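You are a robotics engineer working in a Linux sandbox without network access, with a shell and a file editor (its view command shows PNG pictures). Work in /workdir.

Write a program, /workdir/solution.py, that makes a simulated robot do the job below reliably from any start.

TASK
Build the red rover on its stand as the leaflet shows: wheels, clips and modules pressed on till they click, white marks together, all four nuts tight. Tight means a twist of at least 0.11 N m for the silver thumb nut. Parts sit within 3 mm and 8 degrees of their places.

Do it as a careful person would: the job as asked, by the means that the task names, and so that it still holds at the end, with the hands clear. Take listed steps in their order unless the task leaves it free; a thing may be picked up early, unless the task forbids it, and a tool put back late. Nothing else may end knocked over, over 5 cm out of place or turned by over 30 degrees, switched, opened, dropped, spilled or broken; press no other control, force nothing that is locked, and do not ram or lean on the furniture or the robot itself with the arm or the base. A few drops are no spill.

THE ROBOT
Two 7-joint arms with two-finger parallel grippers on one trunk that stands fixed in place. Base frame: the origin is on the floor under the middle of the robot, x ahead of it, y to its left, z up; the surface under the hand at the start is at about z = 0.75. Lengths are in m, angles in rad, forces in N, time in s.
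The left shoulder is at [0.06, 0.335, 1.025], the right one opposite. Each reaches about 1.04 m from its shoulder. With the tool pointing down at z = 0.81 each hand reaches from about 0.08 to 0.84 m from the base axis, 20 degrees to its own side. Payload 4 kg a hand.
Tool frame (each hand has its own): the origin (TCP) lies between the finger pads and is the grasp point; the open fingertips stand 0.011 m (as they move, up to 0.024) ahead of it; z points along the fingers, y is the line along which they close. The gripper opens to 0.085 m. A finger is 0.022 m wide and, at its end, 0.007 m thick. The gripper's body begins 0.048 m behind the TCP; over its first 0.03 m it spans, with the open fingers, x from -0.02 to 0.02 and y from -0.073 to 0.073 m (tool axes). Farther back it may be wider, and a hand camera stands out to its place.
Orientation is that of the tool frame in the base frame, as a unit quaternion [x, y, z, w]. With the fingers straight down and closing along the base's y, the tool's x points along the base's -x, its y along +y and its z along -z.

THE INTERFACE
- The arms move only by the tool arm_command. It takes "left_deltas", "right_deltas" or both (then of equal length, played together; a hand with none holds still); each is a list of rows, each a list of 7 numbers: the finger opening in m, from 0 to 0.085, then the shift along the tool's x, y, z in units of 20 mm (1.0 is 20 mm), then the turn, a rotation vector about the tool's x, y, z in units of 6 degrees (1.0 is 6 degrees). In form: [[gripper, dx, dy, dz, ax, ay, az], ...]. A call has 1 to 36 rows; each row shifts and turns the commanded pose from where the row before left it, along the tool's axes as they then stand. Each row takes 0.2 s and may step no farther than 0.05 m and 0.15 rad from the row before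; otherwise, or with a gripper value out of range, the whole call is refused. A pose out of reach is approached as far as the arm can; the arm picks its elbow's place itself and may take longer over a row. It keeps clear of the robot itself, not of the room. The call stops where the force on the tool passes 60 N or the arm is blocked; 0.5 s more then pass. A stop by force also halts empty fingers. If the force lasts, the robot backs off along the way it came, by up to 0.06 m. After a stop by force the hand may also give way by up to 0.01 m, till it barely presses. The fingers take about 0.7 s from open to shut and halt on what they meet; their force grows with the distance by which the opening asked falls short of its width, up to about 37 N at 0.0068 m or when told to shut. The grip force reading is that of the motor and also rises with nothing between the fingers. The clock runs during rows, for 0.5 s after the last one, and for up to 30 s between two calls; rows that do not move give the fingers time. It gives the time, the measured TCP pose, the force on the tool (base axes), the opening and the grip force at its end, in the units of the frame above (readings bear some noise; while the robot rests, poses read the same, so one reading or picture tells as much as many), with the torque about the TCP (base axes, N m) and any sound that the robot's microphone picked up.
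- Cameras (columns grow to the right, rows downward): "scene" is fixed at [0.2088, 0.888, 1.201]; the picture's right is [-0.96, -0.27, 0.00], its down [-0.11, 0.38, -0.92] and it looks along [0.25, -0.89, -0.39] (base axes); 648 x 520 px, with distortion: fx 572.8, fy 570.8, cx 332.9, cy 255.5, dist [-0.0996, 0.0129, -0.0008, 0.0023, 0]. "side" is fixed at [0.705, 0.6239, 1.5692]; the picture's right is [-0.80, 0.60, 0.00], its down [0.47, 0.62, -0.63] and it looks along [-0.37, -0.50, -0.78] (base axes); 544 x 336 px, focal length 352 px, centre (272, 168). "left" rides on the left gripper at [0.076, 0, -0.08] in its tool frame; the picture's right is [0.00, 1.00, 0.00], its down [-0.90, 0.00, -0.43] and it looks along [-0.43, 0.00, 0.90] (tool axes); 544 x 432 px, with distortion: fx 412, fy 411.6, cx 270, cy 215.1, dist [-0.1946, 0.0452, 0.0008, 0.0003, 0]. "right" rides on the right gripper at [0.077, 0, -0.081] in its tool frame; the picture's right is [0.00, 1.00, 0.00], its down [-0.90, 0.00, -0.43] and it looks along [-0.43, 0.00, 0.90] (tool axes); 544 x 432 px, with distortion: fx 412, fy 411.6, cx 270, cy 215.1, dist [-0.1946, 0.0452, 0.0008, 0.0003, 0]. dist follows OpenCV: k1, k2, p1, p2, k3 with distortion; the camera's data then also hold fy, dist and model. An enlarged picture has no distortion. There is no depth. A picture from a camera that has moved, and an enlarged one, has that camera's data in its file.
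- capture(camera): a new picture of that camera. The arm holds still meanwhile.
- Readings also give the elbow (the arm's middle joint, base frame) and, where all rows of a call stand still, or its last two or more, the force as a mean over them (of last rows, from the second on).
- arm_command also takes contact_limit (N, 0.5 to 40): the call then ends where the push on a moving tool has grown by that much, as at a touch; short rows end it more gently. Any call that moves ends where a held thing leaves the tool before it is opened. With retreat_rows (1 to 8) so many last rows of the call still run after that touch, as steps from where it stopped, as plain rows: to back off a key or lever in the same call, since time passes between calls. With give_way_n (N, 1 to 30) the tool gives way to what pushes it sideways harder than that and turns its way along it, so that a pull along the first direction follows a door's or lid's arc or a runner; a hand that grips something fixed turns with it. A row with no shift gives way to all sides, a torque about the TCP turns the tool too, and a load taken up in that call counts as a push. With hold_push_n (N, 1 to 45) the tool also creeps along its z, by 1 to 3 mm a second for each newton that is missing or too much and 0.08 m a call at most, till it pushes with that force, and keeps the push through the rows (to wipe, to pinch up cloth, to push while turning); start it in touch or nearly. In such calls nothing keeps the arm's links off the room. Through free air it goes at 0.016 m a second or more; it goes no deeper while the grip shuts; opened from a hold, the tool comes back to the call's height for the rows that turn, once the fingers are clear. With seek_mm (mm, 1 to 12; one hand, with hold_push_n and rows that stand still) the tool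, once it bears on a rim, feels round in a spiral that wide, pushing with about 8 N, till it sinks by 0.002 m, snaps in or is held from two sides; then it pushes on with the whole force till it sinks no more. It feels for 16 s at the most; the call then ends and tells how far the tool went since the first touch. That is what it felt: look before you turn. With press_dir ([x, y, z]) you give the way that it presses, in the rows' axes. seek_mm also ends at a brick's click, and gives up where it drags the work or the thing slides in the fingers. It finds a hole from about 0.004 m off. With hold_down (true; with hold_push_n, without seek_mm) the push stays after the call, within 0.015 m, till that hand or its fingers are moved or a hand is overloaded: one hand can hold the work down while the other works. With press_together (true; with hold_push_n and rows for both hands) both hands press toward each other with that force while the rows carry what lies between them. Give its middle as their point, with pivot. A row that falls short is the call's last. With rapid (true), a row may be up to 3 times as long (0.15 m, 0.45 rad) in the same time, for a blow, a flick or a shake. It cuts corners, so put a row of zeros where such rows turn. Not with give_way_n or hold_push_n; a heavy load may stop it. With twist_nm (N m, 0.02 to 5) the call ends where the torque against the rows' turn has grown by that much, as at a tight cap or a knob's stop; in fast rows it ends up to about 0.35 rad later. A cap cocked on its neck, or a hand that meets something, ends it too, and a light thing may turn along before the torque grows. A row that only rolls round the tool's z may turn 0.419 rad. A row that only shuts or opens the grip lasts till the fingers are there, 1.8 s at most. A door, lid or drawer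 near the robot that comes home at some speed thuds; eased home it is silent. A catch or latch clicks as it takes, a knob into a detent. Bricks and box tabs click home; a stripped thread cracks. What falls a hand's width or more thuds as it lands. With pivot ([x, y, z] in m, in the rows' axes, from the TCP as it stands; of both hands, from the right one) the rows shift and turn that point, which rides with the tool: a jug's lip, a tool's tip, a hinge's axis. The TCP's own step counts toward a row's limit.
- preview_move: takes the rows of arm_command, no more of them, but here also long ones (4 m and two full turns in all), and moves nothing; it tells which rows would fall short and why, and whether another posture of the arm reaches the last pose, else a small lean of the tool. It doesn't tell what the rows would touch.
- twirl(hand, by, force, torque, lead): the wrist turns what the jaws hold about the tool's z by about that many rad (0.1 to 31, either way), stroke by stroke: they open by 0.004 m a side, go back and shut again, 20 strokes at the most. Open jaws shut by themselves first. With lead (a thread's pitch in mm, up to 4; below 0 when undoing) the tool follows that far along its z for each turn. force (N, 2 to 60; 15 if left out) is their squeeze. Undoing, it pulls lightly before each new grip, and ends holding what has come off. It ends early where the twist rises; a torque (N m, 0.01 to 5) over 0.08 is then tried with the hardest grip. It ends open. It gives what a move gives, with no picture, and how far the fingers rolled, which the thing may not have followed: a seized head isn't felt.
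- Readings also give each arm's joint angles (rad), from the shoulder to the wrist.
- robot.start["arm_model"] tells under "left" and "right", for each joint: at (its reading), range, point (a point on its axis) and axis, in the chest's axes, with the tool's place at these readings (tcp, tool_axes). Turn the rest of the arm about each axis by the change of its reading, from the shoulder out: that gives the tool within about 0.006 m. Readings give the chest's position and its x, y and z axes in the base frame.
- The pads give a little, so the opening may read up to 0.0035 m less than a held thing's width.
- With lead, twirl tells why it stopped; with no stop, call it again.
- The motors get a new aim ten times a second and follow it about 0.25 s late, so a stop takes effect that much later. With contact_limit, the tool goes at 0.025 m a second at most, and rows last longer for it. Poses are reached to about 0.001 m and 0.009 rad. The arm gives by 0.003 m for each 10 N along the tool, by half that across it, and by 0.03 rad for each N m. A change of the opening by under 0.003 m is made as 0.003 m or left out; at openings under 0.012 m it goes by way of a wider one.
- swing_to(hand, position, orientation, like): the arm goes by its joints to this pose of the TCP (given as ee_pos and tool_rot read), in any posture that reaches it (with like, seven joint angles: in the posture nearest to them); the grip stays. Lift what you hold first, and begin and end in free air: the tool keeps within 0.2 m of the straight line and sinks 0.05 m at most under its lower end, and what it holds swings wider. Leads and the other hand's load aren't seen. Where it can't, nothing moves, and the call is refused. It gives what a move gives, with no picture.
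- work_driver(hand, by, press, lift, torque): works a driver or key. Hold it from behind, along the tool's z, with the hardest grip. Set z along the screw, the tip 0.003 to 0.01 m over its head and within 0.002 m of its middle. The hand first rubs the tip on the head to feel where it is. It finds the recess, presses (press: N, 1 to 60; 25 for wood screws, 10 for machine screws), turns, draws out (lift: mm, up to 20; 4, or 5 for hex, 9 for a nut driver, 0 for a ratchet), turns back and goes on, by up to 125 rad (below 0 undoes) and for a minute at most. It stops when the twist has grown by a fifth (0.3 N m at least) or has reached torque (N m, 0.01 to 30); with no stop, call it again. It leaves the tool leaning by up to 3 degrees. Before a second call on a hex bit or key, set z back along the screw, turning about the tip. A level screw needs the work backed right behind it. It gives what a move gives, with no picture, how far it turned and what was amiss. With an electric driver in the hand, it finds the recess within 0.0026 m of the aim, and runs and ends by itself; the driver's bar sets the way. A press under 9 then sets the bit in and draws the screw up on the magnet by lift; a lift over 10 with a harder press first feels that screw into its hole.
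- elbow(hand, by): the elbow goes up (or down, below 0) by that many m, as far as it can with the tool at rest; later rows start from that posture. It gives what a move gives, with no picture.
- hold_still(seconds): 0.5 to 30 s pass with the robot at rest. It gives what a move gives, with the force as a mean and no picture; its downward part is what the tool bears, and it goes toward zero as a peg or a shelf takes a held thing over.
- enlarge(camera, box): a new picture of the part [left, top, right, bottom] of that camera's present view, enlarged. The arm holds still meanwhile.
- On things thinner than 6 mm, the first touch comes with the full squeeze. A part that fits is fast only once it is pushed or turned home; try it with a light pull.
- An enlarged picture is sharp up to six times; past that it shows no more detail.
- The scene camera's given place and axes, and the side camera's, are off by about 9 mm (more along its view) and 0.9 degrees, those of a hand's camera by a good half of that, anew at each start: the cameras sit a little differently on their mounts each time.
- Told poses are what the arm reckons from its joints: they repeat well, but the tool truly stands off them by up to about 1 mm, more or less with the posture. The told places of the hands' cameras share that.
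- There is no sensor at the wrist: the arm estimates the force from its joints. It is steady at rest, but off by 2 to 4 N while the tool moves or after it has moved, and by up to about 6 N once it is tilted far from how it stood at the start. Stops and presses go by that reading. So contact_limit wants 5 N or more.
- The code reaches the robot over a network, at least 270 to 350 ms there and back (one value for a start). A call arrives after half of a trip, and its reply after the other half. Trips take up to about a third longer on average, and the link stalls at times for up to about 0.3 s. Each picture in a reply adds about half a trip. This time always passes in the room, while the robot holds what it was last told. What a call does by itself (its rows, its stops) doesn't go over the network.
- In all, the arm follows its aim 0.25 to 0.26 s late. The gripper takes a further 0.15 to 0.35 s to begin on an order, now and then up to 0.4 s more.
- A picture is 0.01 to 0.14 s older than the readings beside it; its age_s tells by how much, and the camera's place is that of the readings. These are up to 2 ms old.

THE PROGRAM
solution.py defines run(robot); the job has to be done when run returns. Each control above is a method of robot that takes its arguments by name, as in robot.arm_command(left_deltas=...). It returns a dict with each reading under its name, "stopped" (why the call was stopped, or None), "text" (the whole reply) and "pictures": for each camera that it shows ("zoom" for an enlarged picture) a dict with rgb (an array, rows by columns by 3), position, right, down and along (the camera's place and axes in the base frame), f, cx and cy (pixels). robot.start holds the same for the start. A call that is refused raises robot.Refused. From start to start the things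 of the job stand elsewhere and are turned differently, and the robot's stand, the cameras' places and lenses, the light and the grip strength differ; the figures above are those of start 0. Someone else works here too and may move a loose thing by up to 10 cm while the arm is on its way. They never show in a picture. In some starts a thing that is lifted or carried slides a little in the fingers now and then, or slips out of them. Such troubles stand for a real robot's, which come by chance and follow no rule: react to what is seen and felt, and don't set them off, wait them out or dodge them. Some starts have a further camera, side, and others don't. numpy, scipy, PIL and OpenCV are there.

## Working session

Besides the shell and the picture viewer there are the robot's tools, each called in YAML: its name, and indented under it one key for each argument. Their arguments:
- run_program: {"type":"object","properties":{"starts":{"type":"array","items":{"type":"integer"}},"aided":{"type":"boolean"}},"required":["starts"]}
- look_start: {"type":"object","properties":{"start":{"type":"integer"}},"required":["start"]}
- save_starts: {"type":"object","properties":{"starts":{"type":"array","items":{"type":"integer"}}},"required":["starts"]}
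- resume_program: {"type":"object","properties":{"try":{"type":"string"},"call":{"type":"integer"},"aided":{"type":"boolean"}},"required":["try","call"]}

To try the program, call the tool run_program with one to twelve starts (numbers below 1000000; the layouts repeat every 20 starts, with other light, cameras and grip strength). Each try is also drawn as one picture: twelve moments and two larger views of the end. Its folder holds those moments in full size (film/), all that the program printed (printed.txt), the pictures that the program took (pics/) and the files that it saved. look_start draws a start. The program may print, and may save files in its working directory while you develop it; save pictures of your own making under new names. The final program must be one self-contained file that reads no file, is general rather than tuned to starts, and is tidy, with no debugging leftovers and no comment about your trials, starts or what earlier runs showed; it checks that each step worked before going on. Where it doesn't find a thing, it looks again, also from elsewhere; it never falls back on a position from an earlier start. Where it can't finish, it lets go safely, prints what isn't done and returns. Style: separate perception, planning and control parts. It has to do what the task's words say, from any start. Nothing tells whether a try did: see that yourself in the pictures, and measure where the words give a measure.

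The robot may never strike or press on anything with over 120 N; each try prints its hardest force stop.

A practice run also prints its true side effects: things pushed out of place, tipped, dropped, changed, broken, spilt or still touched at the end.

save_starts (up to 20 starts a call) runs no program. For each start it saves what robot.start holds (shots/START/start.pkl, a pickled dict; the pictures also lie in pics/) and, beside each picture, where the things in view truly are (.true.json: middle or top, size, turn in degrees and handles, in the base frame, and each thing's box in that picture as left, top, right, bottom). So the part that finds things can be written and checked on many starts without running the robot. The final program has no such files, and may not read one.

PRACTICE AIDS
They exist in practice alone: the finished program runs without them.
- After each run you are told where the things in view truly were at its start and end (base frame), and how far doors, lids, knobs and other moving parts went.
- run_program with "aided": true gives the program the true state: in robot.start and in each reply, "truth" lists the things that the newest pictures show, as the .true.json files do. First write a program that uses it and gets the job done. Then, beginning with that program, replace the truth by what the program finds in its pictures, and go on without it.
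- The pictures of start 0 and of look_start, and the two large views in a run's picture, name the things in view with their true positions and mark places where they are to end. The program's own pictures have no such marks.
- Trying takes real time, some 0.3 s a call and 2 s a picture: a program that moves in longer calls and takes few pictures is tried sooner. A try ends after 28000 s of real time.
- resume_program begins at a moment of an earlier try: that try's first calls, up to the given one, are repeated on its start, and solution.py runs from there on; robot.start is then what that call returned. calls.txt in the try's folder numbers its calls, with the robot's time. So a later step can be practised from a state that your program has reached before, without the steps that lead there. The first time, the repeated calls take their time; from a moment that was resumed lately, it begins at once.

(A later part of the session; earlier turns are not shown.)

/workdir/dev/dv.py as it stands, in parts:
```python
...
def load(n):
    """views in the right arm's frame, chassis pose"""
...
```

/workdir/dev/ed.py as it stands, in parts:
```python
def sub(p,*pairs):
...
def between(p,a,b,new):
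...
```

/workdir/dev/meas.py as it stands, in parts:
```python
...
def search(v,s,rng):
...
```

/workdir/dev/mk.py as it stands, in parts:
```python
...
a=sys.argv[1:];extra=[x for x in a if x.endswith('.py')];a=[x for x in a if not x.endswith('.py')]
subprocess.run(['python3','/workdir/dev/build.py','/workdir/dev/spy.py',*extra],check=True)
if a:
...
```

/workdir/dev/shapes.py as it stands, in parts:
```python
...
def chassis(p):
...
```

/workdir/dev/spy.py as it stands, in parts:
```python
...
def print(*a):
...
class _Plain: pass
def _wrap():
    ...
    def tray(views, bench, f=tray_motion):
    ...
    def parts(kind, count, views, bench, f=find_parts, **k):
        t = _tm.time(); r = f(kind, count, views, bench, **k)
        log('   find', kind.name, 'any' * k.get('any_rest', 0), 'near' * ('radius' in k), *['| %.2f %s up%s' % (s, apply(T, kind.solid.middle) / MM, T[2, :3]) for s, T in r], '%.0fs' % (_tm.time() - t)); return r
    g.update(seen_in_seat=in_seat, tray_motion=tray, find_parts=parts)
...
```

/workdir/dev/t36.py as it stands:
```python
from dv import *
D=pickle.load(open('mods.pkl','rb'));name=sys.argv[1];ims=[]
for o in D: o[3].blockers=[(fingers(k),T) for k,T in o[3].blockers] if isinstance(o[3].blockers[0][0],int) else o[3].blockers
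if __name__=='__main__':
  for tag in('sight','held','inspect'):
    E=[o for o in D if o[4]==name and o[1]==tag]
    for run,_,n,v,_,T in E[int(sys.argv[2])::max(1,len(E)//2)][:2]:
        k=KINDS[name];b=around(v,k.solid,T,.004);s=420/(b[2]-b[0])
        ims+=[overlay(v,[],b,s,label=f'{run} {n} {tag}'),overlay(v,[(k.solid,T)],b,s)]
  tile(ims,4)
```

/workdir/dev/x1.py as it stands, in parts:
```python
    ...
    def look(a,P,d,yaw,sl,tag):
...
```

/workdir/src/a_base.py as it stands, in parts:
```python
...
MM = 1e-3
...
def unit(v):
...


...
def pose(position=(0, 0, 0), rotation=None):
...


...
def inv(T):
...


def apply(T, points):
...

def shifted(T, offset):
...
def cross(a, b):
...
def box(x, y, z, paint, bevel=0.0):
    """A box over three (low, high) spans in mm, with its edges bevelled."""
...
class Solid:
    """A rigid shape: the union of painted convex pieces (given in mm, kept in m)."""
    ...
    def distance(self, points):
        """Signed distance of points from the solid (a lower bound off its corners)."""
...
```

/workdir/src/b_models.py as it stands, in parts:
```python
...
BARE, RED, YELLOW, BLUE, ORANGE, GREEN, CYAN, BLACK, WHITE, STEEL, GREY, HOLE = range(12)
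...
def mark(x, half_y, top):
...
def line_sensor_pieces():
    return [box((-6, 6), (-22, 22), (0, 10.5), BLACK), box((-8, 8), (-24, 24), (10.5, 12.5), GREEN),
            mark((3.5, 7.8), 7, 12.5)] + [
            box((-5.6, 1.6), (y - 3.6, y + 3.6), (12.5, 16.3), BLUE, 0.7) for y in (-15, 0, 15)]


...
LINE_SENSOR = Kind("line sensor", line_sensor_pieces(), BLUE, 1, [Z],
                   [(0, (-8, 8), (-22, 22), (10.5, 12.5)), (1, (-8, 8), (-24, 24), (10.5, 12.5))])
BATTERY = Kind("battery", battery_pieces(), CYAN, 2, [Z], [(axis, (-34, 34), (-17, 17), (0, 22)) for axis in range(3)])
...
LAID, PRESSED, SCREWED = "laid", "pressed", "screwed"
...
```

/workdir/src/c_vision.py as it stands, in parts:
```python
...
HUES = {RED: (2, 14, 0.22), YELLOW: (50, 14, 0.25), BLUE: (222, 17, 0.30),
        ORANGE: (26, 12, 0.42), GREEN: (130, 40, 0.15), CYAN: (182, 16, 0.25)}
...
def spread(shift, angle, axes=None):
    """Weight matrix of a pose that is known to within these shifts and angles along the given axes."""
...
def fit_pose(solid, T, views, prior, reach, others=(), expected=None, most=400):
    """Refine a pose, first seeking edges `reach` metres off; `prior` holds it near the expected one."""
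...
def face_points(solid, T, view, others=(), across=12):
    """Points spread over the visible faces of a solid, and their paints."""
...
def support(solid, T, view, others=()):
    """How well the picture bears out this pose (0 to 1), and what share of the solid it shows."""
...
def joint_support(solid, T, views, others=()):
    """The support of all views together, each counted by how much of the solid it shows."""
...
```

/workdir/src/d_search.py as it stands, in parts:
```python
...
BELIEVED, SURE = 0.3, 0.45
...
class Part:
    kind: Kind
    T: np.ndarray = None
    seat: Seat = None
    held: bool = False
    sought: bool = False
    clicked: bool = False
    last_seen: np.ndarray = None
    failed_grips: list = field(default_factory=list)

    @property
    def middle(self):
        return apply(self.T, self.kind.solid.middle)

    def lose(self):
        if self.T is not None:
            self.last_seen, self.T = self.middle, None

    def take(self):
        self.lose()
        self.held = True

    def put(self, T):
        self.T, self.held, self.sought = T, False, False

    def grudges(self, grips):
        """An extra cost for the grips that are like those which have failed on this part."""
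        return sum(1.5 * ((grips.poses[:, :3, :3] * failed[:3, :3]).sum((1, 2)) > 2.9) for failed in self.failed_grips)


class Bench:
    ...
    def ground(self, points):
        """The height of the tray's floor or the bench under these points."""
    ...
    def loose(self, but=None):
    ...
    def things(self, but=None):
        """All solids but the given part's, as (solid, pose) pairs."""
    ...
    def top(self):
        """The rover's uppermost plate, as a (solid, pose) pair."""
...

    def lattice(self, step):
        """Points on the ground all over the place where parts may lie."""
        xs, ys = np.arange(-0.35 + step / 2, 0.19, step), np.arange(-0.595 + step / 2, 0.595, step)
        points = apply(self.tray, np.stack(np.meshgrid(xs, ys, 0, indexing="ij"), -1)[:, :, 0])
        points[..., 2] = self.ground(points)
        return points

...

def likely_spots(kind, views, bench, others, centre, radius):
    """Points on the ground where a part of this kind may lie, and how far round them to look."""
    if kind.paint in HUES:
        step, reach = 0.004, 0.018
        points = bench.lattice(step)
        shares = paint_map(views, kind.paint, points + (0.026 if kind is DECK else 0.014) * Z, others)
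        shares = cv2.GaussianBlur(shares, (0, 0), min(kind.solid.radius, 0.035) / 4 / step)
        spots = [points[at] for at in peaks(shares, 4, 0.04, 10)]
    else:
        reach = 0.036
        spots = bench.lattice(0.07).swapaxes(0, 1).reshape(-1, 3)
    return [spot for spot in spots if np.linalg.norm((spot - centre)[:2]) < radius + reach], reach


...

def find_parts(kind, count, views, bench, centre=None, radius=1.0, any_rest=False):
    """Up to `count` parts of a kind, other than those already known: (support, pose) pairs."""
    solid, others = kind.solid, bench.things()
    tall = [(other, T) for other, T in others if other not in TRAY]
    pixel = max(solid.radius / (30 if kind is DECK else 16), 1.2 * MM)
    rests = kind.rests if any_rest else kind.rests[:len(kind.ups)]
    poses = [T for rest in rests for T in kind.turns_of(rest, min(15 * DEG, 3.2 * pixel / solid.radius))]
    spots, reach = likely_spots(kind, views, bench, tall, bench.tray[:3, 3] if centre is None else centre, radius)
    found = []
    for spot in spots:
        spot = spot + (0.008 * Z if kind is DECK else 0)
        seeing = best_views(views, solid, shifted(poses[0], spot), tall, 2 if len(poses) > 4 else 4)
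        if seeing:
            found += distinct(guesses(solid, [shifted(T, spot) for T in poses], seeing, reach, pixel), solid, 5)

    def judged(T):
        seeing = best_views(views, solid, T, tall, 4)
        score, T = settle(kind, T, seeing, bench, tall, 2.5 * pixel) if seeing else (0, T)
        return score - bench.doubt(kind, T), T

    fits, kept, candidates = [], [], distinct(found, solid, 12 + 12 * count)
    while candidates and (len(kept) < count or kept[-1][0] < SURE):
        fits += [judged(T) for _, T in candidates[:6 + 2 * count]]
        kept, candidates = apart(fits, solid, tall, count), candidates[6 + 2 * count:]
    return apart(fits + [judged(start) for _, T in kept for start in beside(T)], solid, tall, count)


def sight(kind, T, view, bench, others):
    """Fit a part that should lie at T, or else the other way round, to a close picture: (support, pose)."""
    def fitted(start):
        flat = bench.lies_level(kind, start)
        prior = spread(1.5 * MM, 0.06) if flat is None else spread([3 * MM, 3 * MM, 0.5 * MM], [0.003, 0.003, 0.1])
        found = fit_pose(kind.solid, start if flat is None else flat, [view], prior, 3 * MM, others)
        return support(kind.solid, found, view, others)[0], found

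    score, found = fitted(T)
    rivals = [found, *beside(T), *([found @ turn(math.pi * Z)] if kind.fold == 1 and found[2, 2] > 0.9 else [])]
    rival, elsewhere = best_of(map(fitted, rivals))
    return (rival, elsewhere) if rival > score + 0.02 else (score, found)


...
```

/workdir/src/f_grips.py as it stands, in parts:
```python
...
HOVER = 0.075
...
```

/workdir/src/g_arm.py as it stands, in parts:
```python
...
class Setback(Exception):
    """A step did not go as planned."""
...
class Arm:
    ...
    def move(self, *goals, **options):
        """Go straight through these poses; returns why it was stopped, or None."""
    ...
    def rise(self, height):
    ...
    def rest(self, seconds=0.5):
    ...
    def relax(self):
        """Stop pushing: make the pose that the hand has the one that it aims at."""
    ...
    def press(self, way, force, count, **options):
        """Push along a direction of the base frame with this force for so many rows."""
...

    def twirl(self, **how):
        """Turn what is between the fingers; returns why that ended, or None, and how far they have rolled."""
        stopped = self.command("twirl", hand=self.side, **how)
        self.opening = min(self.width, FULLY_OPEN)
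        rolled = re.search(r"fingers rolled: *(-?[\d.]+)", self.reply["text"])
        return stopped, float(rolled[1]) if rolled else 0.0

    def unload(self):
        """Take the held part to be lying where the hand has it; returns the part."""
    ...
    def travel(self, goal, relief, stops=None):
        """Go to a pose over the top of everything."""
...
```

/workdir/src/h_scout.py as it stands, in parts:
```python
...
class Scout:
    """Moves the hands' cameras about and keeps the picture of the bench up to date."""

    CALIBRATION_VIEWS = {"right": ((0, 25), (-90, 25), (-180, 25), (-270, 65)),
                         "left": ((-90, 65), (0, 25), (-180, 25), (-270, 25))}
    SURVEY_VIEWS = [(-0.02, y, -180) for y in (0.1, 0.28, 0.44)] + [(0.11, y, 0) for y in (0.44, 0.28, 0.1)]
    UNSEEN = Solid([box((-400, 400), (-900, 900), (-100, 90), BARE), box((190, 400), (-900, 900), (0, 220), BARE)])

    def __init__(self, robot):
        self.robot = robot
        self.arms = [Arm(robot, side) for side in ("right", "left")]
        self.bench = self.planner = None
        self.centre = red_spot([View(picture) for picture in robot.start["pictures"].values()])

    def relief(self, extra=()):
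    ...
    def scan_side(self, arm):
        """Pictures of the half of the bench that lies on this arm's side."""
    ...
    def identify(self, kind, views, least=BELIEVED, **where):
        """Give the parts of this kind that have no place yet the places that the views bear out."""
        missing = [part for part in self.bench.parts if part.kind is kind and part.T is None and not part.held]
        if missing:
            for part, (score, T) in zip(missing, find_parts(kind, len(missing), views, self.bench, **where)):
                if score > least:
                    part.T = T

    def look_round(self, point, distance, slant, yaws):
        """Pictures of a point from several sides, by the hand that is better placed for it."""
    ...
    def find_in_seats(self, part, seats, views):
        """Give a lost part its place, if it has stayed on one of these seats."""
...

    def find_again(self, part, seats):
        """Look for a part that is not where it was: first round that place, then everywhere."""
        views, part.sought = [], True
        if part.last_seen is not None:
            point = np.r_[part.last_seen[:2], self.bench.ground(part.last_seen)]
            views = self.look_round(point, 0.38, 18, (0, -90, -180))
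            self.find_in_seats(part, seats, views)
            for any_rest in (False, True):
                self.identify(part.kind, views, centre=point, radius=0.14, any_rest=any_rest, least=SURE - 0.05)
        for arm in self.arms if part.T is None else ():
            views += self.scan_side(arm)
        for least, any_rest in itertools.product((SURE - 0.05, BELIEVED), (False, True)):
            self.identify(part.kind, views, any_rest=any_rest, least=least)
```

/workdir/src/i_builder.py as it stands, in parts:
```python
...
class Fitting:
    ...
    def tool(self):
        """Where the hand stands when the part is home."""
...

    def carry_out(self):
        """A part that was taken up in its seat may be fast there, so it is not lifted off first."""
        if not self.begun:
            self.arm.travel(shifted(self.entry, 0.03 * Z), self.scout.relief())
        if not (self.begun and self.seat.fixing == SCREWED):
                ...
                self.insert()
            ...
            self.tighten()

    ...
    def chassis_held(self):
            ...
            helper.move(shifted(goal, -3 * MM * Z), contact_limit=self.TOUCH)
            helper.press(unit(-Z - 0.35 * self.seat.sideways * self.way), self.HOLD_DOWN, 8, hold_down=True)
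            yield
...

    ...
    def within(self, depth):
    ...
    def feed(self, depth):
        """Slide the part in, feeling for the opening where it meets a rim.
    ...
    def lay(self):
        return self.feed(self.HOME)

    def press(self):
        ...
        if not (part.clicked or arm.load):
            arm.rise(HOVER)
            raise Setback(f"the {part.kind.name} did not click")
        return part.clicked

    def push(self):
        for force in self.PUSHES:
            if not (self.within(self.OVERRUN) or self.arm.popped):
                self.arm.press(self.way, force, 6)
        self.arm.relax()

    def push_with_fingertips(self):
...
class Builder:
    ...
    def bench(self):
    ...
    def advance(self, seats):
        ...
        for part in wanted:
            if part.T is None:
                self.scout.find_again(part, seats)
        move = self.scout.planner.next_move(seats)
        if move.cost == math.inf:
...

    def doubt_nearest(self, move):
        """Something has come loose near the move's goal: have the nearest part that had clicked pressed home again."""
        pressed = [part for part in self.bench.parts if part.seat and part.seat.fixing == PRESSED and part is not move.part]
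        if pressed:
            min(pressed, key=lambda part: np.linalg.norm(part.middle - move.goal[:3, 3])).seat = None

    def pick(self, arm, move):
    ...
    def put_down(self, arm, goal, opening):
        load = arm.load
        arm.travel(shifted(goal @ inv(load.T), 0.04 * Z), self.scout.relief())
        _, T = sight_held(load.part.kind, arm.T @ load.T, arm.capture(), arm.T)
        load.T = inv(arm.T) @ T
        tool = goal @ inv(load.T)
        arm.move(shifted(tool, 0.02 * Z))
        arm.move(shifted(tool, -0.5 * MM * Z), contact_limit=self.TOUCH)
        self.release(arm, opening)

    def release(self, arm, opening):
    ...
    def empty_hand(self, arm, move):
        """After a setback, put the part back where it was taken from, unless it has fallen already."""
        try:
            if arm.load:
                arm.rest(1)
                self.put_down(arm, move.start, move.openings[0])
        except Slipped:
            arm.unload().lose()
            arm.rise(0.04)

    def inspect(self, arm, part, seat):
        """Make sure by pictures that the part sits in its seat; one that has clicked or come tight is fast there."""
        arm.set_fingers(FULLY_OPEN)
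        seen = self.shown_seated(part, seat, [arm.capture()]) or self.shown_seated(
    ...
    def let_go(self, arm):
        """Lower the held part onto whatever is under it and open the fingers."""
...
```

View /workdir/view/a.png

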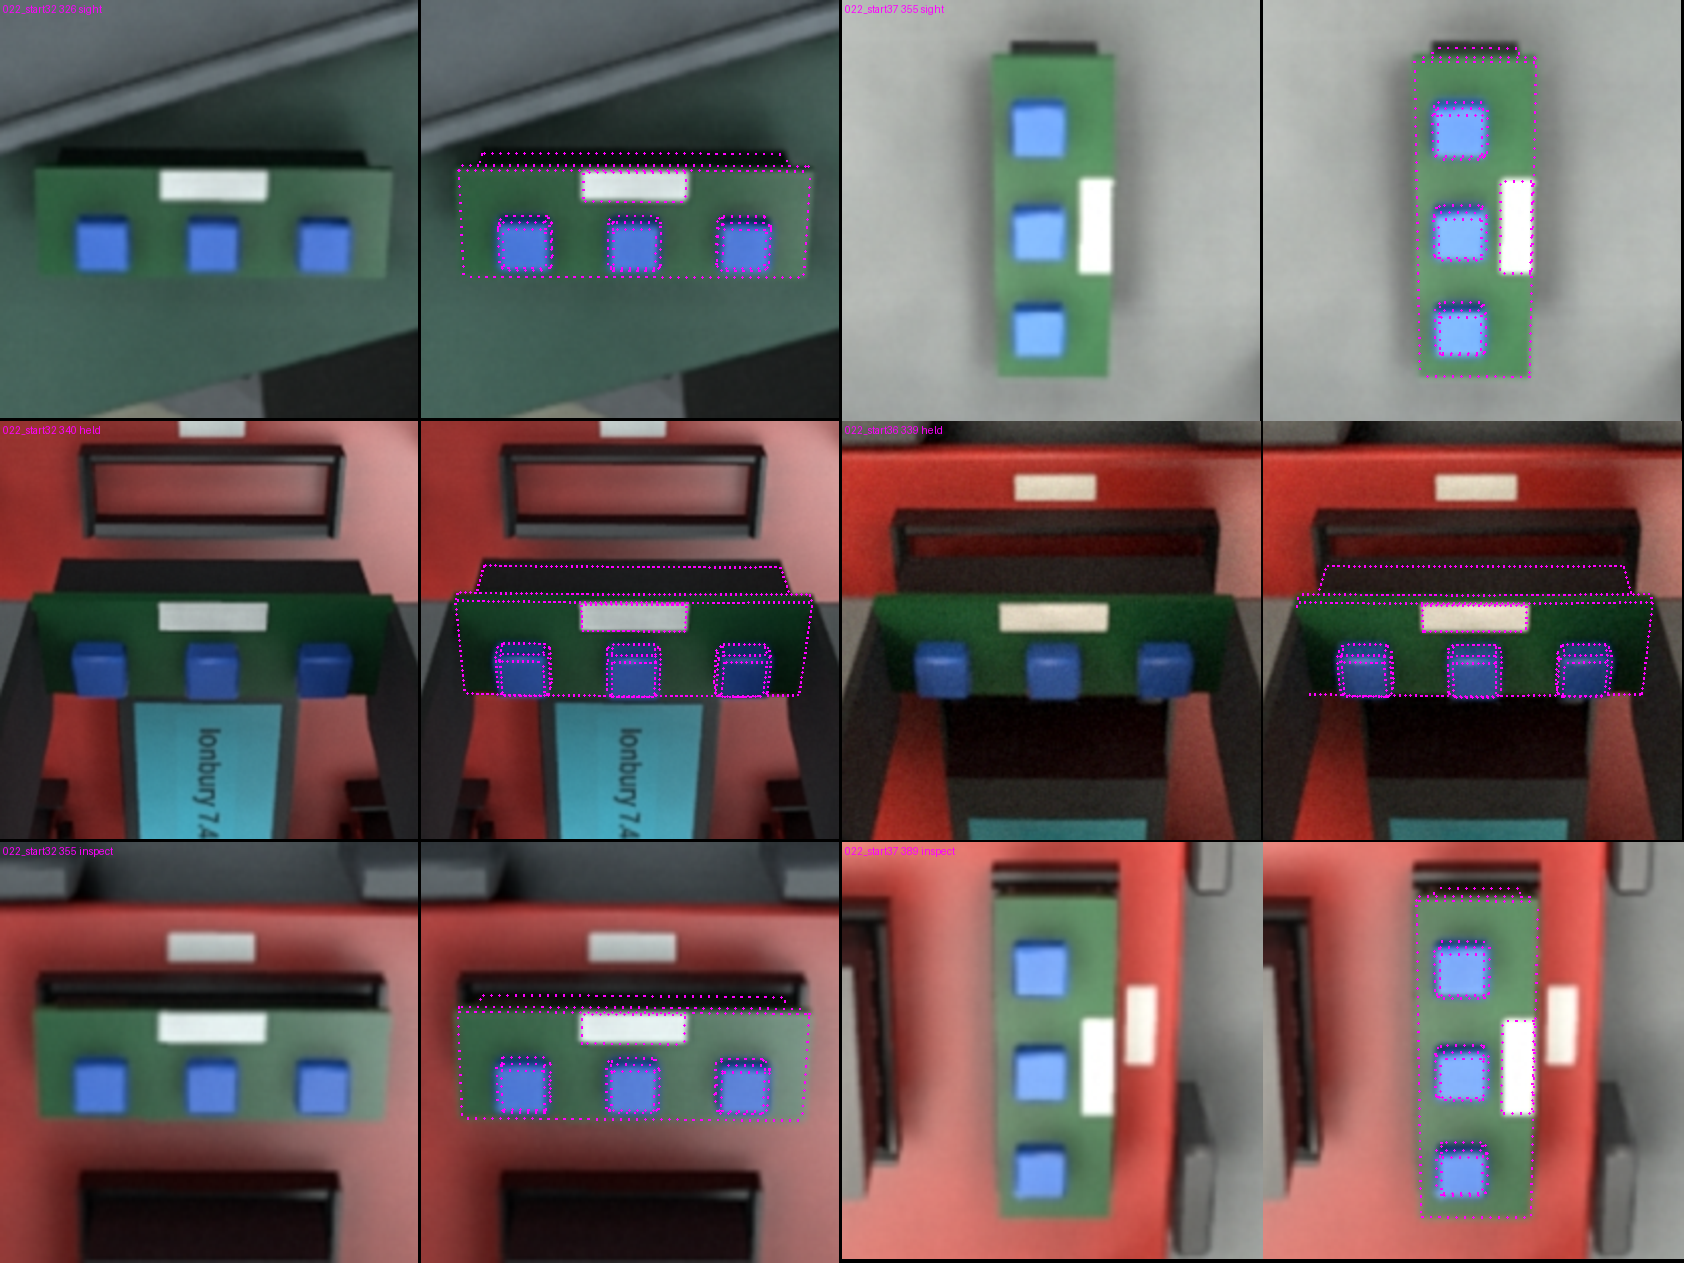

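```bash
cd /workdir/dev && export OMP_NUM_THREADS=1 && cat > t37.py <<'E'
import sys;sys.argv=['', 'x']+sys.argv[1:]
from t36 import *
def line(h=10.5,t=2,c=3.8,fx=6,fy=22,cx=-2):
    return Solid([box((-fx, fx), (-fy, fy), (0, h), BLACK), box((-8, 8), (-24, 24), (h, h+t), GREEN), mark((3.5, 7.8), 7, h+t)] + [box((cx-3.6, cx+3.6), (y - 3.6, y + 3.6), (h+t, h+t+c), BLUE, 0.7) for y in (-15, 0, 15)])
def ctl(h=10.4,t=1.6,fx=20,fy=25):
    H=h+t
    return Solid([box((-fx, fx), (-fy, fy), (0, h), BLACK), box((-22, 22), (-27.5, 27.5), (h, H), BLUE), box((-9, 5), (-7, 7), (H, H+2), BLACK), box((-21.5, -10.5), (9, 21), (H, H+6), STEEL, 0.8), mark((17.1, 21.2), 7, H)])
def ev(name,solid,dz):
    out={}
    for run,tag,n,v,k,T in D:
        if k!=name: continue
        T=T@pose([0,0,-dz*MM*(tag=='held')])
        pr=spread(3*MM,.03) if tag=='held' else spread([3*MM,3*MM,1.5*MM],[.003,.003,.05])
        F=fit_pose(solid,T,[v],pr,1.5*MM)
        out.setdefault(tag,[]).append((support(solid,F,v)[0],(F[2,3]-T[2,3])*1e3,F[2,3]*1e3))
    return ' '.join('%s %.3f dz%.2f'%(t,*np.mean(x,0)[:2]) for t,x in out.items())+' seatz %.1f'%np.median(np.array(out['inspect'])[:,2])
for kw in (dict(),dict(h=11.2),dict(h=12),dict(h=12.6),dict(h=12,t=1.6),dict(h=11.5,t=1.6),dict(h=11,t=3),dict(h=10,t=3),dict(h=12,c=3.2),dict(h=12,c=4.4),dict(h=11.2,fx=6.4,fy=22.4)):
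    print(kw,ev('line sensor',line(**kw),kw.get('h',10.5)+kw.get('t',2)-12.5),flush=True)
for kw in (dict(),dict(h=9.6),dict(h=11.2),dict(h=12),dict(h=10,t=2),dict(h=10,t=3)):
    print(kw,ev('controller',ctl(**kw),kw.get('h',10.4)+kw.get('t',1.6)-12),flush=True)
E
python3 t37.py
```

```text
{} sight 0.582 dz0.65 held 0.469 dz1.16 inspect 0.566 dz0.64 seatz 781.8
{'h': 11.2} sight 0.597 dz0.44 held 0.482 dz1.33 inspect 0.579 dz0.48 seatz 781.7
{'h': 12} sight 0.612 dz0.17 held 0.495 dz1.34 inspect 0.587 dz0.24 seatz 781.4
{'h': 12.6} sight 0.597 dz-0.06 held 0.498 dz1.20 inspect 0.574 dz0.03 seatz 781.2
{'h': 12, 't': 1.6} sight 0.617 dz0.37 held 0.483 dz1.35 inspect 0.591 dz0.41 seatz 781.6
{'h': 11.5, 't': 1.6} sight 0.604 dz0.53 held 0.472 dz1.34 inspect 0.583 dz0.56 seatz 781.8
{'h': 11, 't': 3} sight 0.595 dz0.14 held 0.460 dz1.19 inspect 0.562 dz0.17 seatz 781.3
{'h': 10, 't': 3} sight 0.574 dz0.44 held 0.439 dz1.03 inspect 0.550 dz0.44 seatz 781.6
{'h': 12, 'c': 3.2} sight 0.593 dz0.26 held 0.439 dz1.30 inspect 0.559 dz0.27 seatz 781.5
{'h': 12, 'c': 4.4} sight 0.619 dz0.07 held 0.527 dz0.90 inspect 0.597 dz0.16 seatz 781.3
{'h': 11.2, 'fx': 6.4, 'fy': 22.4} sight 0.608 dz0.35 held 0.488 dz1.28 inspect 0.583 dz0.45 seatz 781.6
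{} sight 0.475 dz0.18 inspect 0.459 dz0.22 held 0.517 dz0.25 seatz 826.8
{'h': 9.6} sight 0.465 dz0.46 inspect 0.442 dz0.40 held 0.517 dz0.39 seatz 827.0
{'h': 11.2} sight 0.470 dz-0.07 inspect 0.466 dz0.03 held 0.493 dz0.24 seatz 826.5
{'h': 12} sight 0.453 dz-0.30 inspect 0.462 dz-0.19 held 0.485 dz0.31 seatz 826.1
{'h': 10, 't': 2} sight 0.469 dz0.17 inspect 0.450 dz0.22 held 0.521 dz0.20 seatz 826.8
{'h': 10, 't': 3} sight 0.452 dz-0.21 inspect 0.460 dz0.02 held 0.478 dz-0.06 seatz 826.5
```

```bash
cd /workdir/dev && export OMP_NUM_THREADS=1 && python3 - <<'E'
t=open('t37.py').read();t=t[:t.index('for kw in')]+'''
for kw in (dict(h=12,c=5),dict(h=12,c=5.6),dict(h=12,c=6.2),dict(h=12,t=1.6,c=5),dict(h=12,t=1.6,c=5.6),dict(h=12.5,c=5),dict(h=11.5,c=5),dict(h=12,c=5,cx=-1.7),dict(h=12,c=5,cx=-2.3)):
    print(kw,ev('line sensor',line(**kw),kw.get('h',10.5)+kw.get('t',2)-12.5),flush=True)
''';open('t37.py','w').write(t)
E
python3 t37.py; python3 t36.py sonar 1
```

```text
{'h': 12, 'c': 5} sight 0.610 dz-0.04 held 0.496 dz0.12 inspect 0.584 dz0.07 seatz 781.2
{'h': 12, 'c': 5.6} sight 0.589 dz-0.08 held 0.447 dz0.15 inspect 0.557 dz0.00 seatz 781.2
{'h': 12, 'c': 6.2} sight 0.569 dz-0.06 held 0.425 dz0.76 inspect 0.530 dz0.05 seatz 781.3
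{'h': 12, 't': 1.6, 'c': 5} sight 0.615 dz0.13 held 0.493 dz0.31 inspect 0.596 dz0.20 seatz 781.4
{'h': 12, 't': 1.6, 'c': 5.6} sight 0.596 dz0.05 held 0.438 dz0.26 inspect 0.576 dz0.12 seatz 781.3
{'h': 12.5, 'c': 5} sight 0.594 dz-0.21 held 0.499 dz0.04 inspect 0.572 dz-0.07 seatz 781.1
{'h': 11.5, 'c': 5} sight 0.604 dz0.14 held 0.491 dz0.10 inspect 0.583 dz0.21 seatz 781.4
{'h': 12, 'c': 5, 'cx': -1.7} sight 0.603 dz0.03 held 0.504 dz0.25 inspect 0.583 dz0.13 seatz 781.3
{'h': 12, 'c': 5, 'cx': -2.3} sight 0.598 dz-0.05 held 0.477 dz0.01 inspect 0.555 dz0.03 seatz 781.2
```

View /workdir/view/a.png

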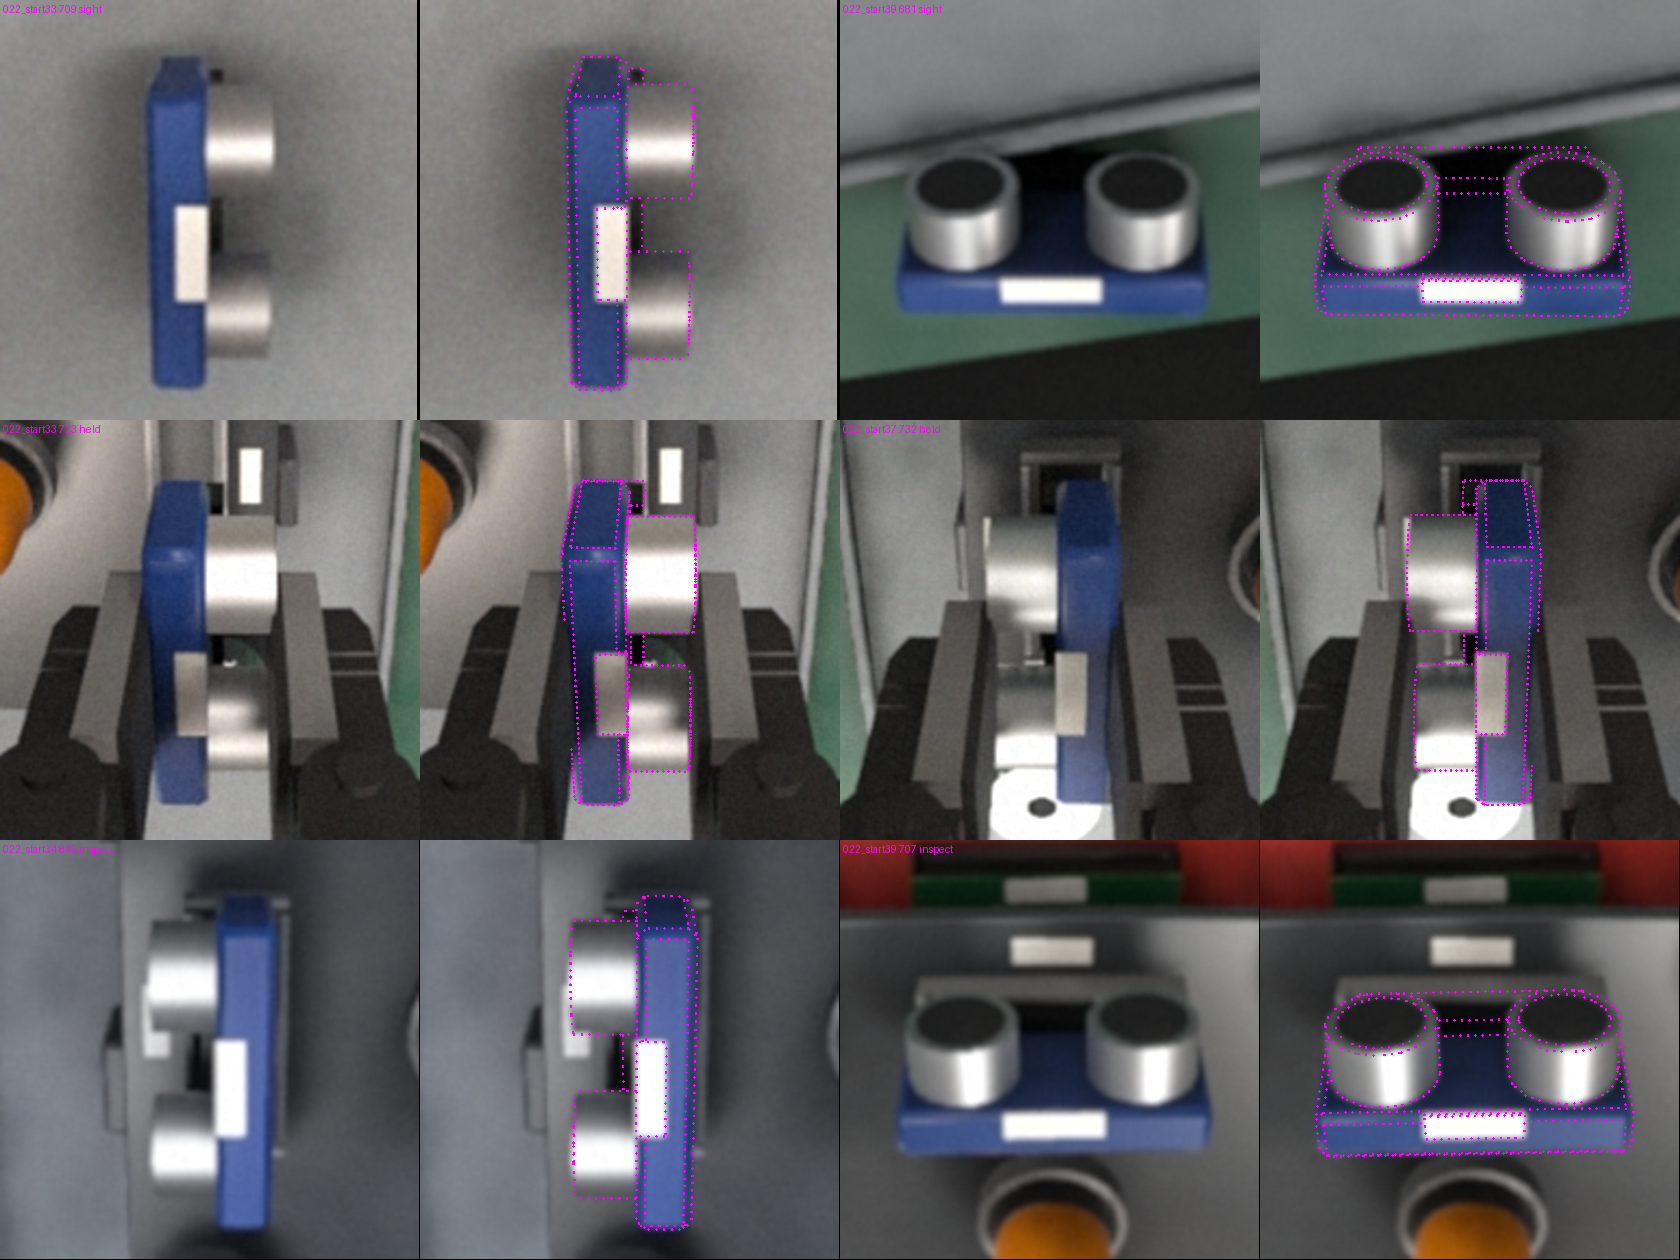

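```bash
cd /workdir/dev && cat > t38.py <<'E'
import re,glob,sys,numpy as np
np.set_printoptions(precision=2,suppress=True,linewidth=200)
rows=[]
for d in sorted(glob.glob(f'../runs/{sys.argv[1]}_*')):
    mv='';F0={};P0={}
    for l in open(d+'/log.txt'):
        if l.startswith('==='): mv=l.split()[1]+' '+re.search(r'>(\S+)',l)[1]
        m=re.match(r'(\d+) \S+ ([LR]) .*p\[([^]]*)\] F\[([^]]*)\]',l)
        if not m: continue
        p,F=(np.array(m[k].split(),float) for k in (3,4));s=m[2]
        h=re.search(r"'hold_push_n': ([\d.]+)",l)
        if h and F[2]>18 and 'seek' not in l and s in F0:
            r=p[:2]-[60,335 if s=='L' else -335];R=np.linalg.norm(r);r/=R;dF=F-F0[s];dp=p-P0[s]
            rows.append(('hold' if 'hold_down' in l else mv.split()[0],mv.split()[1],R,dF[:2]@r/dF[2],(r[0]*dF[1]-r[1]*dF[0])/dF[2],dp[:2]@r,dF[2]))
        if not h: F0[s]=F;P0[s]=p
import collections
G=collections.defaultdict(list)
for r in rows: G[r[0],'any' if r[0]=='hold' else 'up' if r[1].rstrip('^v') in('0','15','7','8') else 'tilt'].append(r[2:])
for k,v in sorted(G.items()): v=np.array(v);print(k,len(v),'R,radial,tang,dp_r,Fz',np.median(v,0),'sd',v.std(0)[1:4])
E
python3 t38.py 022
```

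```text
('beacon', 'tilt') 6 R,radial,tang,dp_r,Fz [436.7   -0.16   0.04  -0.07  18.5 ] sd [0.03 0.1  0.28]
('beacon', 'up') 2 R,radial,tang,dp_r,Fz [419.48  -0.29  -0.03  -0.06  16.1 ] sd [0.04 0.02 0.15]
('clip', 'tilt') 19 R,radial,tang,dp_r,Fz [544.56  -0.32  -0.01   0.24  18.7 ] sd [0.09 0.06 0.64]
('clip', 'up') 24 R,radial,tang,dp_r,Fz [528.4   -0.3   -0.01   0.22  22.1 ] sd [0.04 0.03 0.26]
('controller', 'up') 11 R,radial,tang,dp_r,Fz [510.56  -0.28  -0.02  -0.03  20.5 ] sd [0.04 0.03 0.24]
('hold', 'any') 72 R,radial,tang,dp_r,Fz [542.24  -0.39  -0.01   0.23  37.  ] sd [0.12 0.11 1.11]
('line', 'tilt') 1 R,radial,tang,dp_r,Fz [490.92  -0.24   0.05  -0.31  20.6 ] sd [0. 0. 0.]
('line', 'up') 27 R,radial,tang,dp_r,Fz [406.92  -0.26  -0.01   0.19  31.3 ] sd [0.05 0.05 0.39]
('sonar', 'up') 9 R,radial,tang,dp_r,Fz [481.34  -0.3    0.01   0.52  20.9 ] sd [0.05 0.04 0.47]
```

```bash
cd /workdir/dev && grep -n "pop" ../runs/022_*/log.txt | cut -c1-250; n=$(grep "pop" ../runs/022_start42/log.txt | head -1 | cut -d' ' -f1); awk -v a=$((n-14)) -v b=$((n+12)) '/^[0-9]+ /{n=$1} n>=a && n<=b' ../runs/022_start42/log.txt | sed -E "s/ +/ /g" | cut -c1-220
```

```text
../runs/022_start42/log.txt:386:331 swing L t772 p[385.7 -80.5 812.1] F[-3.1  0.8  1.5] w48.1 g47   heard: pop
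317 swing R t750 p[524.9 -83.9 876.8] F[0.6 0. 2. ] w0.0 g35 
318 arm_c R x2 op0 d[ -5.2 -26.7 52.9] t751 p[525. -84.4 818.1] F[ 1.2 -0.7 0.3] w0.0 g35 
319 arm_c R x1 op0 d[-2.1 -8.2 16.8] t753 p[525. -84.8 805.7] F[-0.7 -0.1 3. ] w0.0 g35 {'contact_limit': 10.0} stopped in row 1: TOUCH 
 err [-0. -0.7 6.4 5.3 -3.8 0. ]
320 arm_c R x8 op0 d[0. 0. 0.] t756 p[525.2 -84.8 805. ] F[-11.6 -8.1 40.3] w0.0 g35 {'hold_push_n': 40.0, 'press_dir': [-0.08, -0.44, 0.89], 'hold_down': 1.0} 
322 captu L pic56 
 held line sensor 0.47 tool axes [-0.7 0. -0.7 1.7 -2.8 0. ]
 seat [ 0.2 -0.1 0.4 -0.4 0.1 1.9]
323 arm_c L x2 op0 d[-0.4 -0.3 31.1] t760 p[383.7 -80.6 820.1] F[-1.2 0.9 -1.1] w48.1 g47 
325 captu L pic57 
 held line sensor 0.50 tool axes [ -0.1 0. -0.3 2. -21.8 0.5]
 seat [ 0. -0.2 0.1 -0.2 -0.2 -0.1]
326 arm_c L x1 op0 d[0. 0.2 0.4] t763 p[384.2 -80.1 819.2] F[-1.3 0.5 -1.3] w48.1 g46 
327 arm_c L x1 op0 d[-0.3 -0. 10.8] t764 p[385. -80.3 811.7] F[-1.7 0.6 4.9] w48.1 g46 {'contact_limit': 10.0} 
 err [ 0.8 -0.2 3.3 -4. -2. 0. ]
328 arm_c L x6 op0 d[0. 0. 0.] t766 p[385.1 -80.4 811.4] F[-5.4 4.9 22.1] w48.1 g47 {'hold_push_n': 22.0, 'press_dir': [-0.03, -0.0, 1.0]} 
329 arm_c L x6 op0 d[0. 0. 0.] t768 p[385.3 -80.4 811.3] F[-8. 9.4 34.5] w48.1 g47 {'hold_push_n': 34.0, 'press_dir': [-0.03, -0.0, 1.0]} 
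330 arm_c L x6 op0 d[0. 0. 0.] t770 p[385.8 -80.6 811.1] F[-9.4 12.2 50.7] w48.1 g46 {'hold_push_n': 45.0, 'press_dir': [-0.02, -0.0, 1.0]} heard: snap
331 swing L t772 p[385.7 -80.5 812.1] F[-3.1 0.8 1.5] w48.1 g47 heard: pop
 FIT line sensor True missing 2.7 off [ 1.7 -0.3 2.7]
332 swing R t773 p[524.7 -84.8 805.6] F[1.3 0.2 2.2] w0.0 g35 
333 arm_c R x2 op0 d[ 5.6 34.1 -66.6] t775 p[524.9 -84.8 879.5] F[-0.7 -0.3 -0.8] w0.0 g35 
334 swing R t785 p[ 299.9 -550.1 1098.9] F[-0.9 0.4 -2.3] w0.0 g35 
335 arm_c L x1 op56 d[0. 0. 0.] t788 p[385.2 -80.6 812.2] F[-1.5 0.8 -0.6] w56.4 g0 
336 arm_c L x2 op56 d[ 2.1 0.2 -75. ] t789 p[385.9 -79.8 886.8] F[-0.8 0.4 -1.8] w56.4 g0 
337 arm_c L x1 op85 d[0. 0. 0.] t791 p[386. -80.2 886.6] F[-0.9 0.6 -1.6] w85.3 g0 
339 captu L pic58 
 inspect line sensor 0.47 [ 1.5 -0.1 1.1 -0.8 17.4 0.5]
=== clip seat [-36. -46. 0.] R cost 4.5 w12 open[24. 20.] 15^>15^ from [498.7 -34.6 781. ] to [498.7 -34.6 781. ] (0s)
340 swing L t802 p[ 299.7 550.7 1098.6] F[-0.9 0.9 -0.5] w85.3 g0 
341 arm_c R x1 op85 d[0. 0. 0.] t804 p[ 300.1 -550.1 1098.8] F[-0.7 -0.6 -1.1] w85.3 g0 
342 swing R t815 p[498.8 -24.3 904.4] F[ 0.6 -1.1 0.4] w85.3 g0 
```

```bash
cd /workdir/dev && export OMP_NUM_THREADS=1 && python3 - <<'E'
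from ed import *
sub('b_models.py',
('''    return [box((-6, 6), (-22, 22), (0, 10.5), BLACK), box((-8, 8), (-24, 24), (10.5, 12.5), GREEN),
            mark((3.5, 7.8), 7, 12.5)] + [
            box((-5.6, 1.6), (y - 3.6, y + 3.6), (12.5, 16.3), BLUE, 0.7) for y in (-15, 0, 15)]
''','''    pieces = [box((-6, 6), (-22, 22), (0, 12), BLACK), box((-8, 8), (-24, 24), (12, 14), GREEN), mark((3.5, 7.8), 7, 14)]
    return pieces + [box((-5.5, 1.7), (y - 3.6, y + 3.6), (14, 18.6), BLUE, 0.7) for y in (-15, 0, 15)]
'''),
('[(0, (-8, 8), (-22, 22), (10.5, 12.5)), (1, (-8, 8), (-24, 24), (10.5, 12.5))]','[(0, (-8, 8), (-22, 22), (12, 14)), (1, (-8, 8), (-24, 24), (12, 14))]'))
sub('g_arm.py',
('''    def twirl(self, **how):''','''    def aim(self, way):
        """How to press so that a firm push acts along `way`: an arm that bears down also shoves outward."""
        return unit(way + 0.2 * way[2] * unit((self.T[:3, 3] - self.chain.points[1]) * (1, 1, 0)))

    def twirl(self, **how):'''))
sub('i_builder.py',
('helper.press(unit(-Z - 0.35 * self.seat.sideways * self.way), self.HOLD_DOWN, 8, hold_down=True)',
 'helper.press(helper.aim(-Z - 0.35 * self.seat.sideways * self.way), self.HOLD_DOWN, 8, hold_down=True)'),
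('''        for force in self.PUSHES:
            if not (self.within(self.OVERRUN) or self.arm.popped):
                self.arm.press(self.way, force, 6)
        self.arm.relax()
''','''        """Push ever harder till the part clicks, and once more should it spring out again."""
        arm = self.arm
        for _ in range(3):
            for force in self.PUSHES:
                if not (self.within(self.OVERRUN) or arm.popped):
                    arm.press(arm.aim(self.way), force, 6)
            arm.relax()
            if not (arm.clicked and arm.popped):
                return
            arm.clicked = arm.popped = False
'''),
('''    def carry_out(self):''','''    @property
    def astray(self):
        return np.linalg.norm(cross(self.tool[:3, 3] - self.arm.T[:3, 3], self.way)) > self.NEARLY_ENTERED

    def carry_out(self):'''),
('''        return self.feed(self.HOME)
''','''        return self.feed(self.HOME) and not self.astray
'''),
('''        """Something has come loose near the move's goal: have the nearest part that had clicked pressed home again."""
        pressed = [part for part in self.bench.parts if part.seat and part.seat.fixing == PRESSED and part is not move.part]
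        if pressed:
            min(pressed, key=lambda part: np.linalg.norm(part.middle - move.goal[:3, 3])).seat = None
''','''        """Something has come loose near the move's goal: have what had clicked there pressed home again."""
        pressed = [part for part in self.bench.parts if part.seat and part.seat.fixing == PRESSED]
        pressed.sort(key=lambda part: np.linalg.norm(part.middle - move.goal[:3, 3]))
        for part in pressed[:2 if move.part.seat and move.seat.sideways else 1]:
            part.seat = None
'''),
('''            arm.rise(HOVER)
            raise Setback(f"the {part.kind.name} could not be gripped")
''','''            arm.rise(HOVER)
            part.lose()
            raise Setback(f"the {part.kind.name} could not be gripped")
'''),
('''        arm.travel(shifted(goal @ inv(load.T), 0.04 * Z), self.scout.relief())
''','''        arm.travel(shifted(goal @ inv(load.T), 0.045 * Z), self.scout.relief())
'''),
('''        arm.move(shifted(tool, 0.02 * Z))
        arm.move(shifted(tool, -0.5 * MM * Z), contact_limit=self.TOUCH)
        self.release(arm, opening)
''','''        arm.move(shifted(tool, 0.035 * Z), shifted(tool, -0.5 * MM * Z), contact_limit=self.TOUCH)
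        blocked = arm.T[2, 3] - tool[2, 3] > 6 * MM
        self.release(arm, opening)
        if blocked:
            load.part.lose()
'''),
('''        """After a setback, put the part back where it was taken from, unless it has fallen already."""
        try:
            if arm.load:
                arm.rest(1)
                self.put_down(arm, move.start, move.openings[0])
        except Slipped:
            arm.unload().lose()
            arm.rise(0.04)
''','''        """After a setback, put the part back where it was taken from, unless it has fallen already."""
        try:
            if arm.load:
                arm.rest(1)
                self.put_down(arm, move.start, move.openings[0])
        except Slipped:
            arm.unload().lose()
            arm.rise(0.04)
        except Setback:
            self.let_go(arm)
            move.part.lose()
'''),
('''            if part.T is None:
                self.scout.find_again(part, seats)
''','''            if part.T is None:
                self.scout.find_again(part, seats)
'''))
sub('d_search.py',
('''    def lattice(self, step):
        """Points on the ground all over the place where parts may lie."""
''','''    def lattice(self, step, level=None):
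        """Points all over the place where parts may lie, on the ground or at a given height."""
'''),
('points[..., 2] = self.ground(points)','points[..., 2] = self.ground(points) if level is None else level'),
('''def likely_spots(kind, views, bench, others, centre, radius):
    """Points on the ground where a part of this kind may lie, and how far round them to look."""
    if kind.paint in HUES:
        step, reach = 0.004, 0.018
        points = bench.lattice(step)
''','''def likely_spots(kind, views, bench, others, centre, radius, level):
    """Points where a part of this kind may lie, each with how far round it to look."""
    if kind.paint in HUES:
        step, reach = 0.004, 0.018
        points = bench.lattice(step, level)
'''),
('''        spots = bench.lattice(0.07).swapaxes(0, 1).reshape(-1, 3)
    return [spot for spot in spots if np.linalg.norm((spot - centre)[:2]) < radius + reach], reach
''','''        spots = bench.lattice(0.07, level).swapaxes(0, 1).reshape(-1, 3)
    return [(spot, reach) for spot in spots if np.linalg.norm((spot - centre)[:2]) < radius + reach]
'''),
('''def find_parts(kind, count, views, bench, centre=None, radius=1.0, any_rest=False):
    """Up to `count` parts of a kind, other than those already known: (support, pose) pairs."""
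''','''def find_parts(kind, count, views, bench, centre, radius, any_rest=False, levels=(None,)):
    """Up to `count` parts of a kind, other than those already known: (support, pose) pairs.

    They are sought on the ground, or else at the given heights.
    """
'''),
('''    spots, reach = likely_spots(kind, views, bench, tall, bench.tray[:3, 3] if centre is None else centre, radius)
    found = []
    for spot in spots:
''','''    spots = [spot for level in levels for spot in likely_spots(kind, views, bench, tall, centre, radius, level)]
    found = []
    for spot, reach in spots:
'''),
('''    def judged(T):
''','''    middles = np.reshape([apply(T, solid.middle) for _, T in found], (-1, 3))
    free = np.all([other.distance(apply(inv(T), middles)) > 2 * MM for other, T in tall], 0)
    found = list(itertools.compress(found, free))

    def judged(T):
'''),
('''def sight(kind, T, view, bench, others):''','''def has_gone(part, views, bench):
    """Whether views that show a part's place well do not show the part."""
    solid, others = part.kind.solid, bench.things(but=part)
    seeing = [view for view in views if face_points(solid, part.T, view, others)[2] > 0.7]
    return len(seeing) > 1 and joint_support(solid, fit_pose(solid, part.T, seeing, spread(2 * MM, 0.05), 3 * MM, others),
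                                             seeing, others) < 0.7 * BELIEVED


def sight(kind, T, view, bench, others):'''))
between('h_scout.py','    def find_again(',None,'''    def find_again(self, part, seats):
        """Look for a part that is not where it was: round that place, then on the rover, then everywhere.

        Neighbours that turn out to have moved are looked for too.
        """
        bench, views, part.sought = self.bench, [], True
        on_rover = dict(centre=bench.chassis[:3, 3], radius=0.11, any_rest=True,
                        levels=bench.top()[1][2, 3] + np.arange(0, 50, 7) * MM)
        if part.last_seen is not None:
            point = np.r_[part.last_seen[:2], bench.ground(part.last_seen)]
            views = self.look_round(point, 0.38, 18, (0, -90, -180))
            gone = [other for other in bench.loose()
                    if np.linalg.norm(other.middle - point) < 0.16 and has_gone(other, views, bench)]
            for other in gone:
                other.lose()
            self.find_in_seats(part, seats, views)
            for any_rest, lost in itertools.product((False, True), [part, *gone]):
                self.identify(lost.kind, views, self.FOUND, centre=point, radius=0.14, any_rest=any_rest)
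            if np.linalg.norm(point - bench.chassis[:3, 3]) < 0.2:
                self.identify(part.kind, views, self.FOUND, **on_rover)
        for arm in self.arms if part.T is None else ():
            views += self.scan_side(arm)
        for least in (self.FOUND, BELIEVED):
            for any_rest in (False, True):
                self.identify(part.kind, views, least, any_rest=any_rest)
            self.identify(part.kind, views, least, **on_rover)
''')
sub('h_scout.py',
('''    UNSEEN = Solid(''','''    FOUND = 0.4
    UNSEEN = Solid('''),
('''        if missing:
            for part,''','''        if missing:
            where = dict(centre=self.centre, radius=1.0) | where
            for part,'''))
sub('dev/spy.py',("'near' * ('radius' in k)","'near' * (k['radius'] < 1), 'ROVER' * ('levels' in k)"))
E
python3 build.py; grep -n "##\|find \|===" ../runs/022_start43/log.txt | tail -32 | head -12 | cut -c1-200; grep captu ../runs/022_start43/log.txt | tail -70 | head -40 | tr '\n' ' '
```

```text
2540 lines
593:   find battery any  0s
594:   find battery   0s
595:   find battery any  0s
596:## Trying again: no way was found to fit the battery.
604:   find battery  near 0s
605:   find battery any near 0s
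632:   find battery   0s
633:   find battery any  0s
634:   find battery   0s
635:   find battery any  0s
636:## Trying again: no way was found to fit the battery.
644:   find battery  near 0s
552 captu R pic126    555 captu R pic127    558 captu R pic128    561 captu R pic129    565 captu L pic130    568 captu L pic131    571 captu L pic132    574 captu L pic133    577 captu L pic134    580 captu L pic135    583 captu L pic136    586 captu L pic137    589 captu L pic138    593 captu R pic139    596 captu R pic140    599 captu R pic141    602 captu R pic142    605 captu R pic143    608 captu R pic144    612 captu L pic145    615 captu L pic146    618 captu L pic147    621 captu L pic148    624 captu L pic149    627 captu L pic150    630 captu L pic151    633 captu L pic152    636 captu L pic153    640 captu R pic154    643 captu R pic155    646 captu R pic156    649 captu R pic157    652 captu R pic158    655 captu R pic159    659 captu L pic160    662 captu L pic161    665 captu L pic162    668 captu L pic163    671 captu L pic164    674 captu L pic165    
```

```bash
cd /workdir/dev && export OMP_NUM_THREADS=1 && grep -n "##\|find \|===\|captu" ../runs/022_start43/log.txt | grep -A12 "=== battery" | head -24 | cut -c1-160; python3 - <<'E'
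from dv import *
print(sorted(pickle.load(open(glob.glob('../runs/022_start43/states.pkl')[0],'rb'))))
E
```

```text
336:=== battery seat [22.  0.  0.] L cost 0.6 w34 open[46. 42.] 0>0 from [538.6 215.5 754.6] to [438.7 -30.3 780.1] (1s)
340:299 captu L pic56   
350:## Trying again: the battery has left the fingers.
353:311 captu L pic57   
355:314 captu L pic58   
357:317 captu L pic59   
359:   find battery  near 0s
360:   find battery any near 0s
363:321 captu R pic60   
365:324 captu R pic61   
367:327 captu R pic62   
369:330 captu R pic63   
371:333 captu R pic64   
[66, 89, 107, 132, 158, 175, 188, 212, 243, 261, 294, 355, 439, 486, 533, 580, 627, 674, 721, 768]
```

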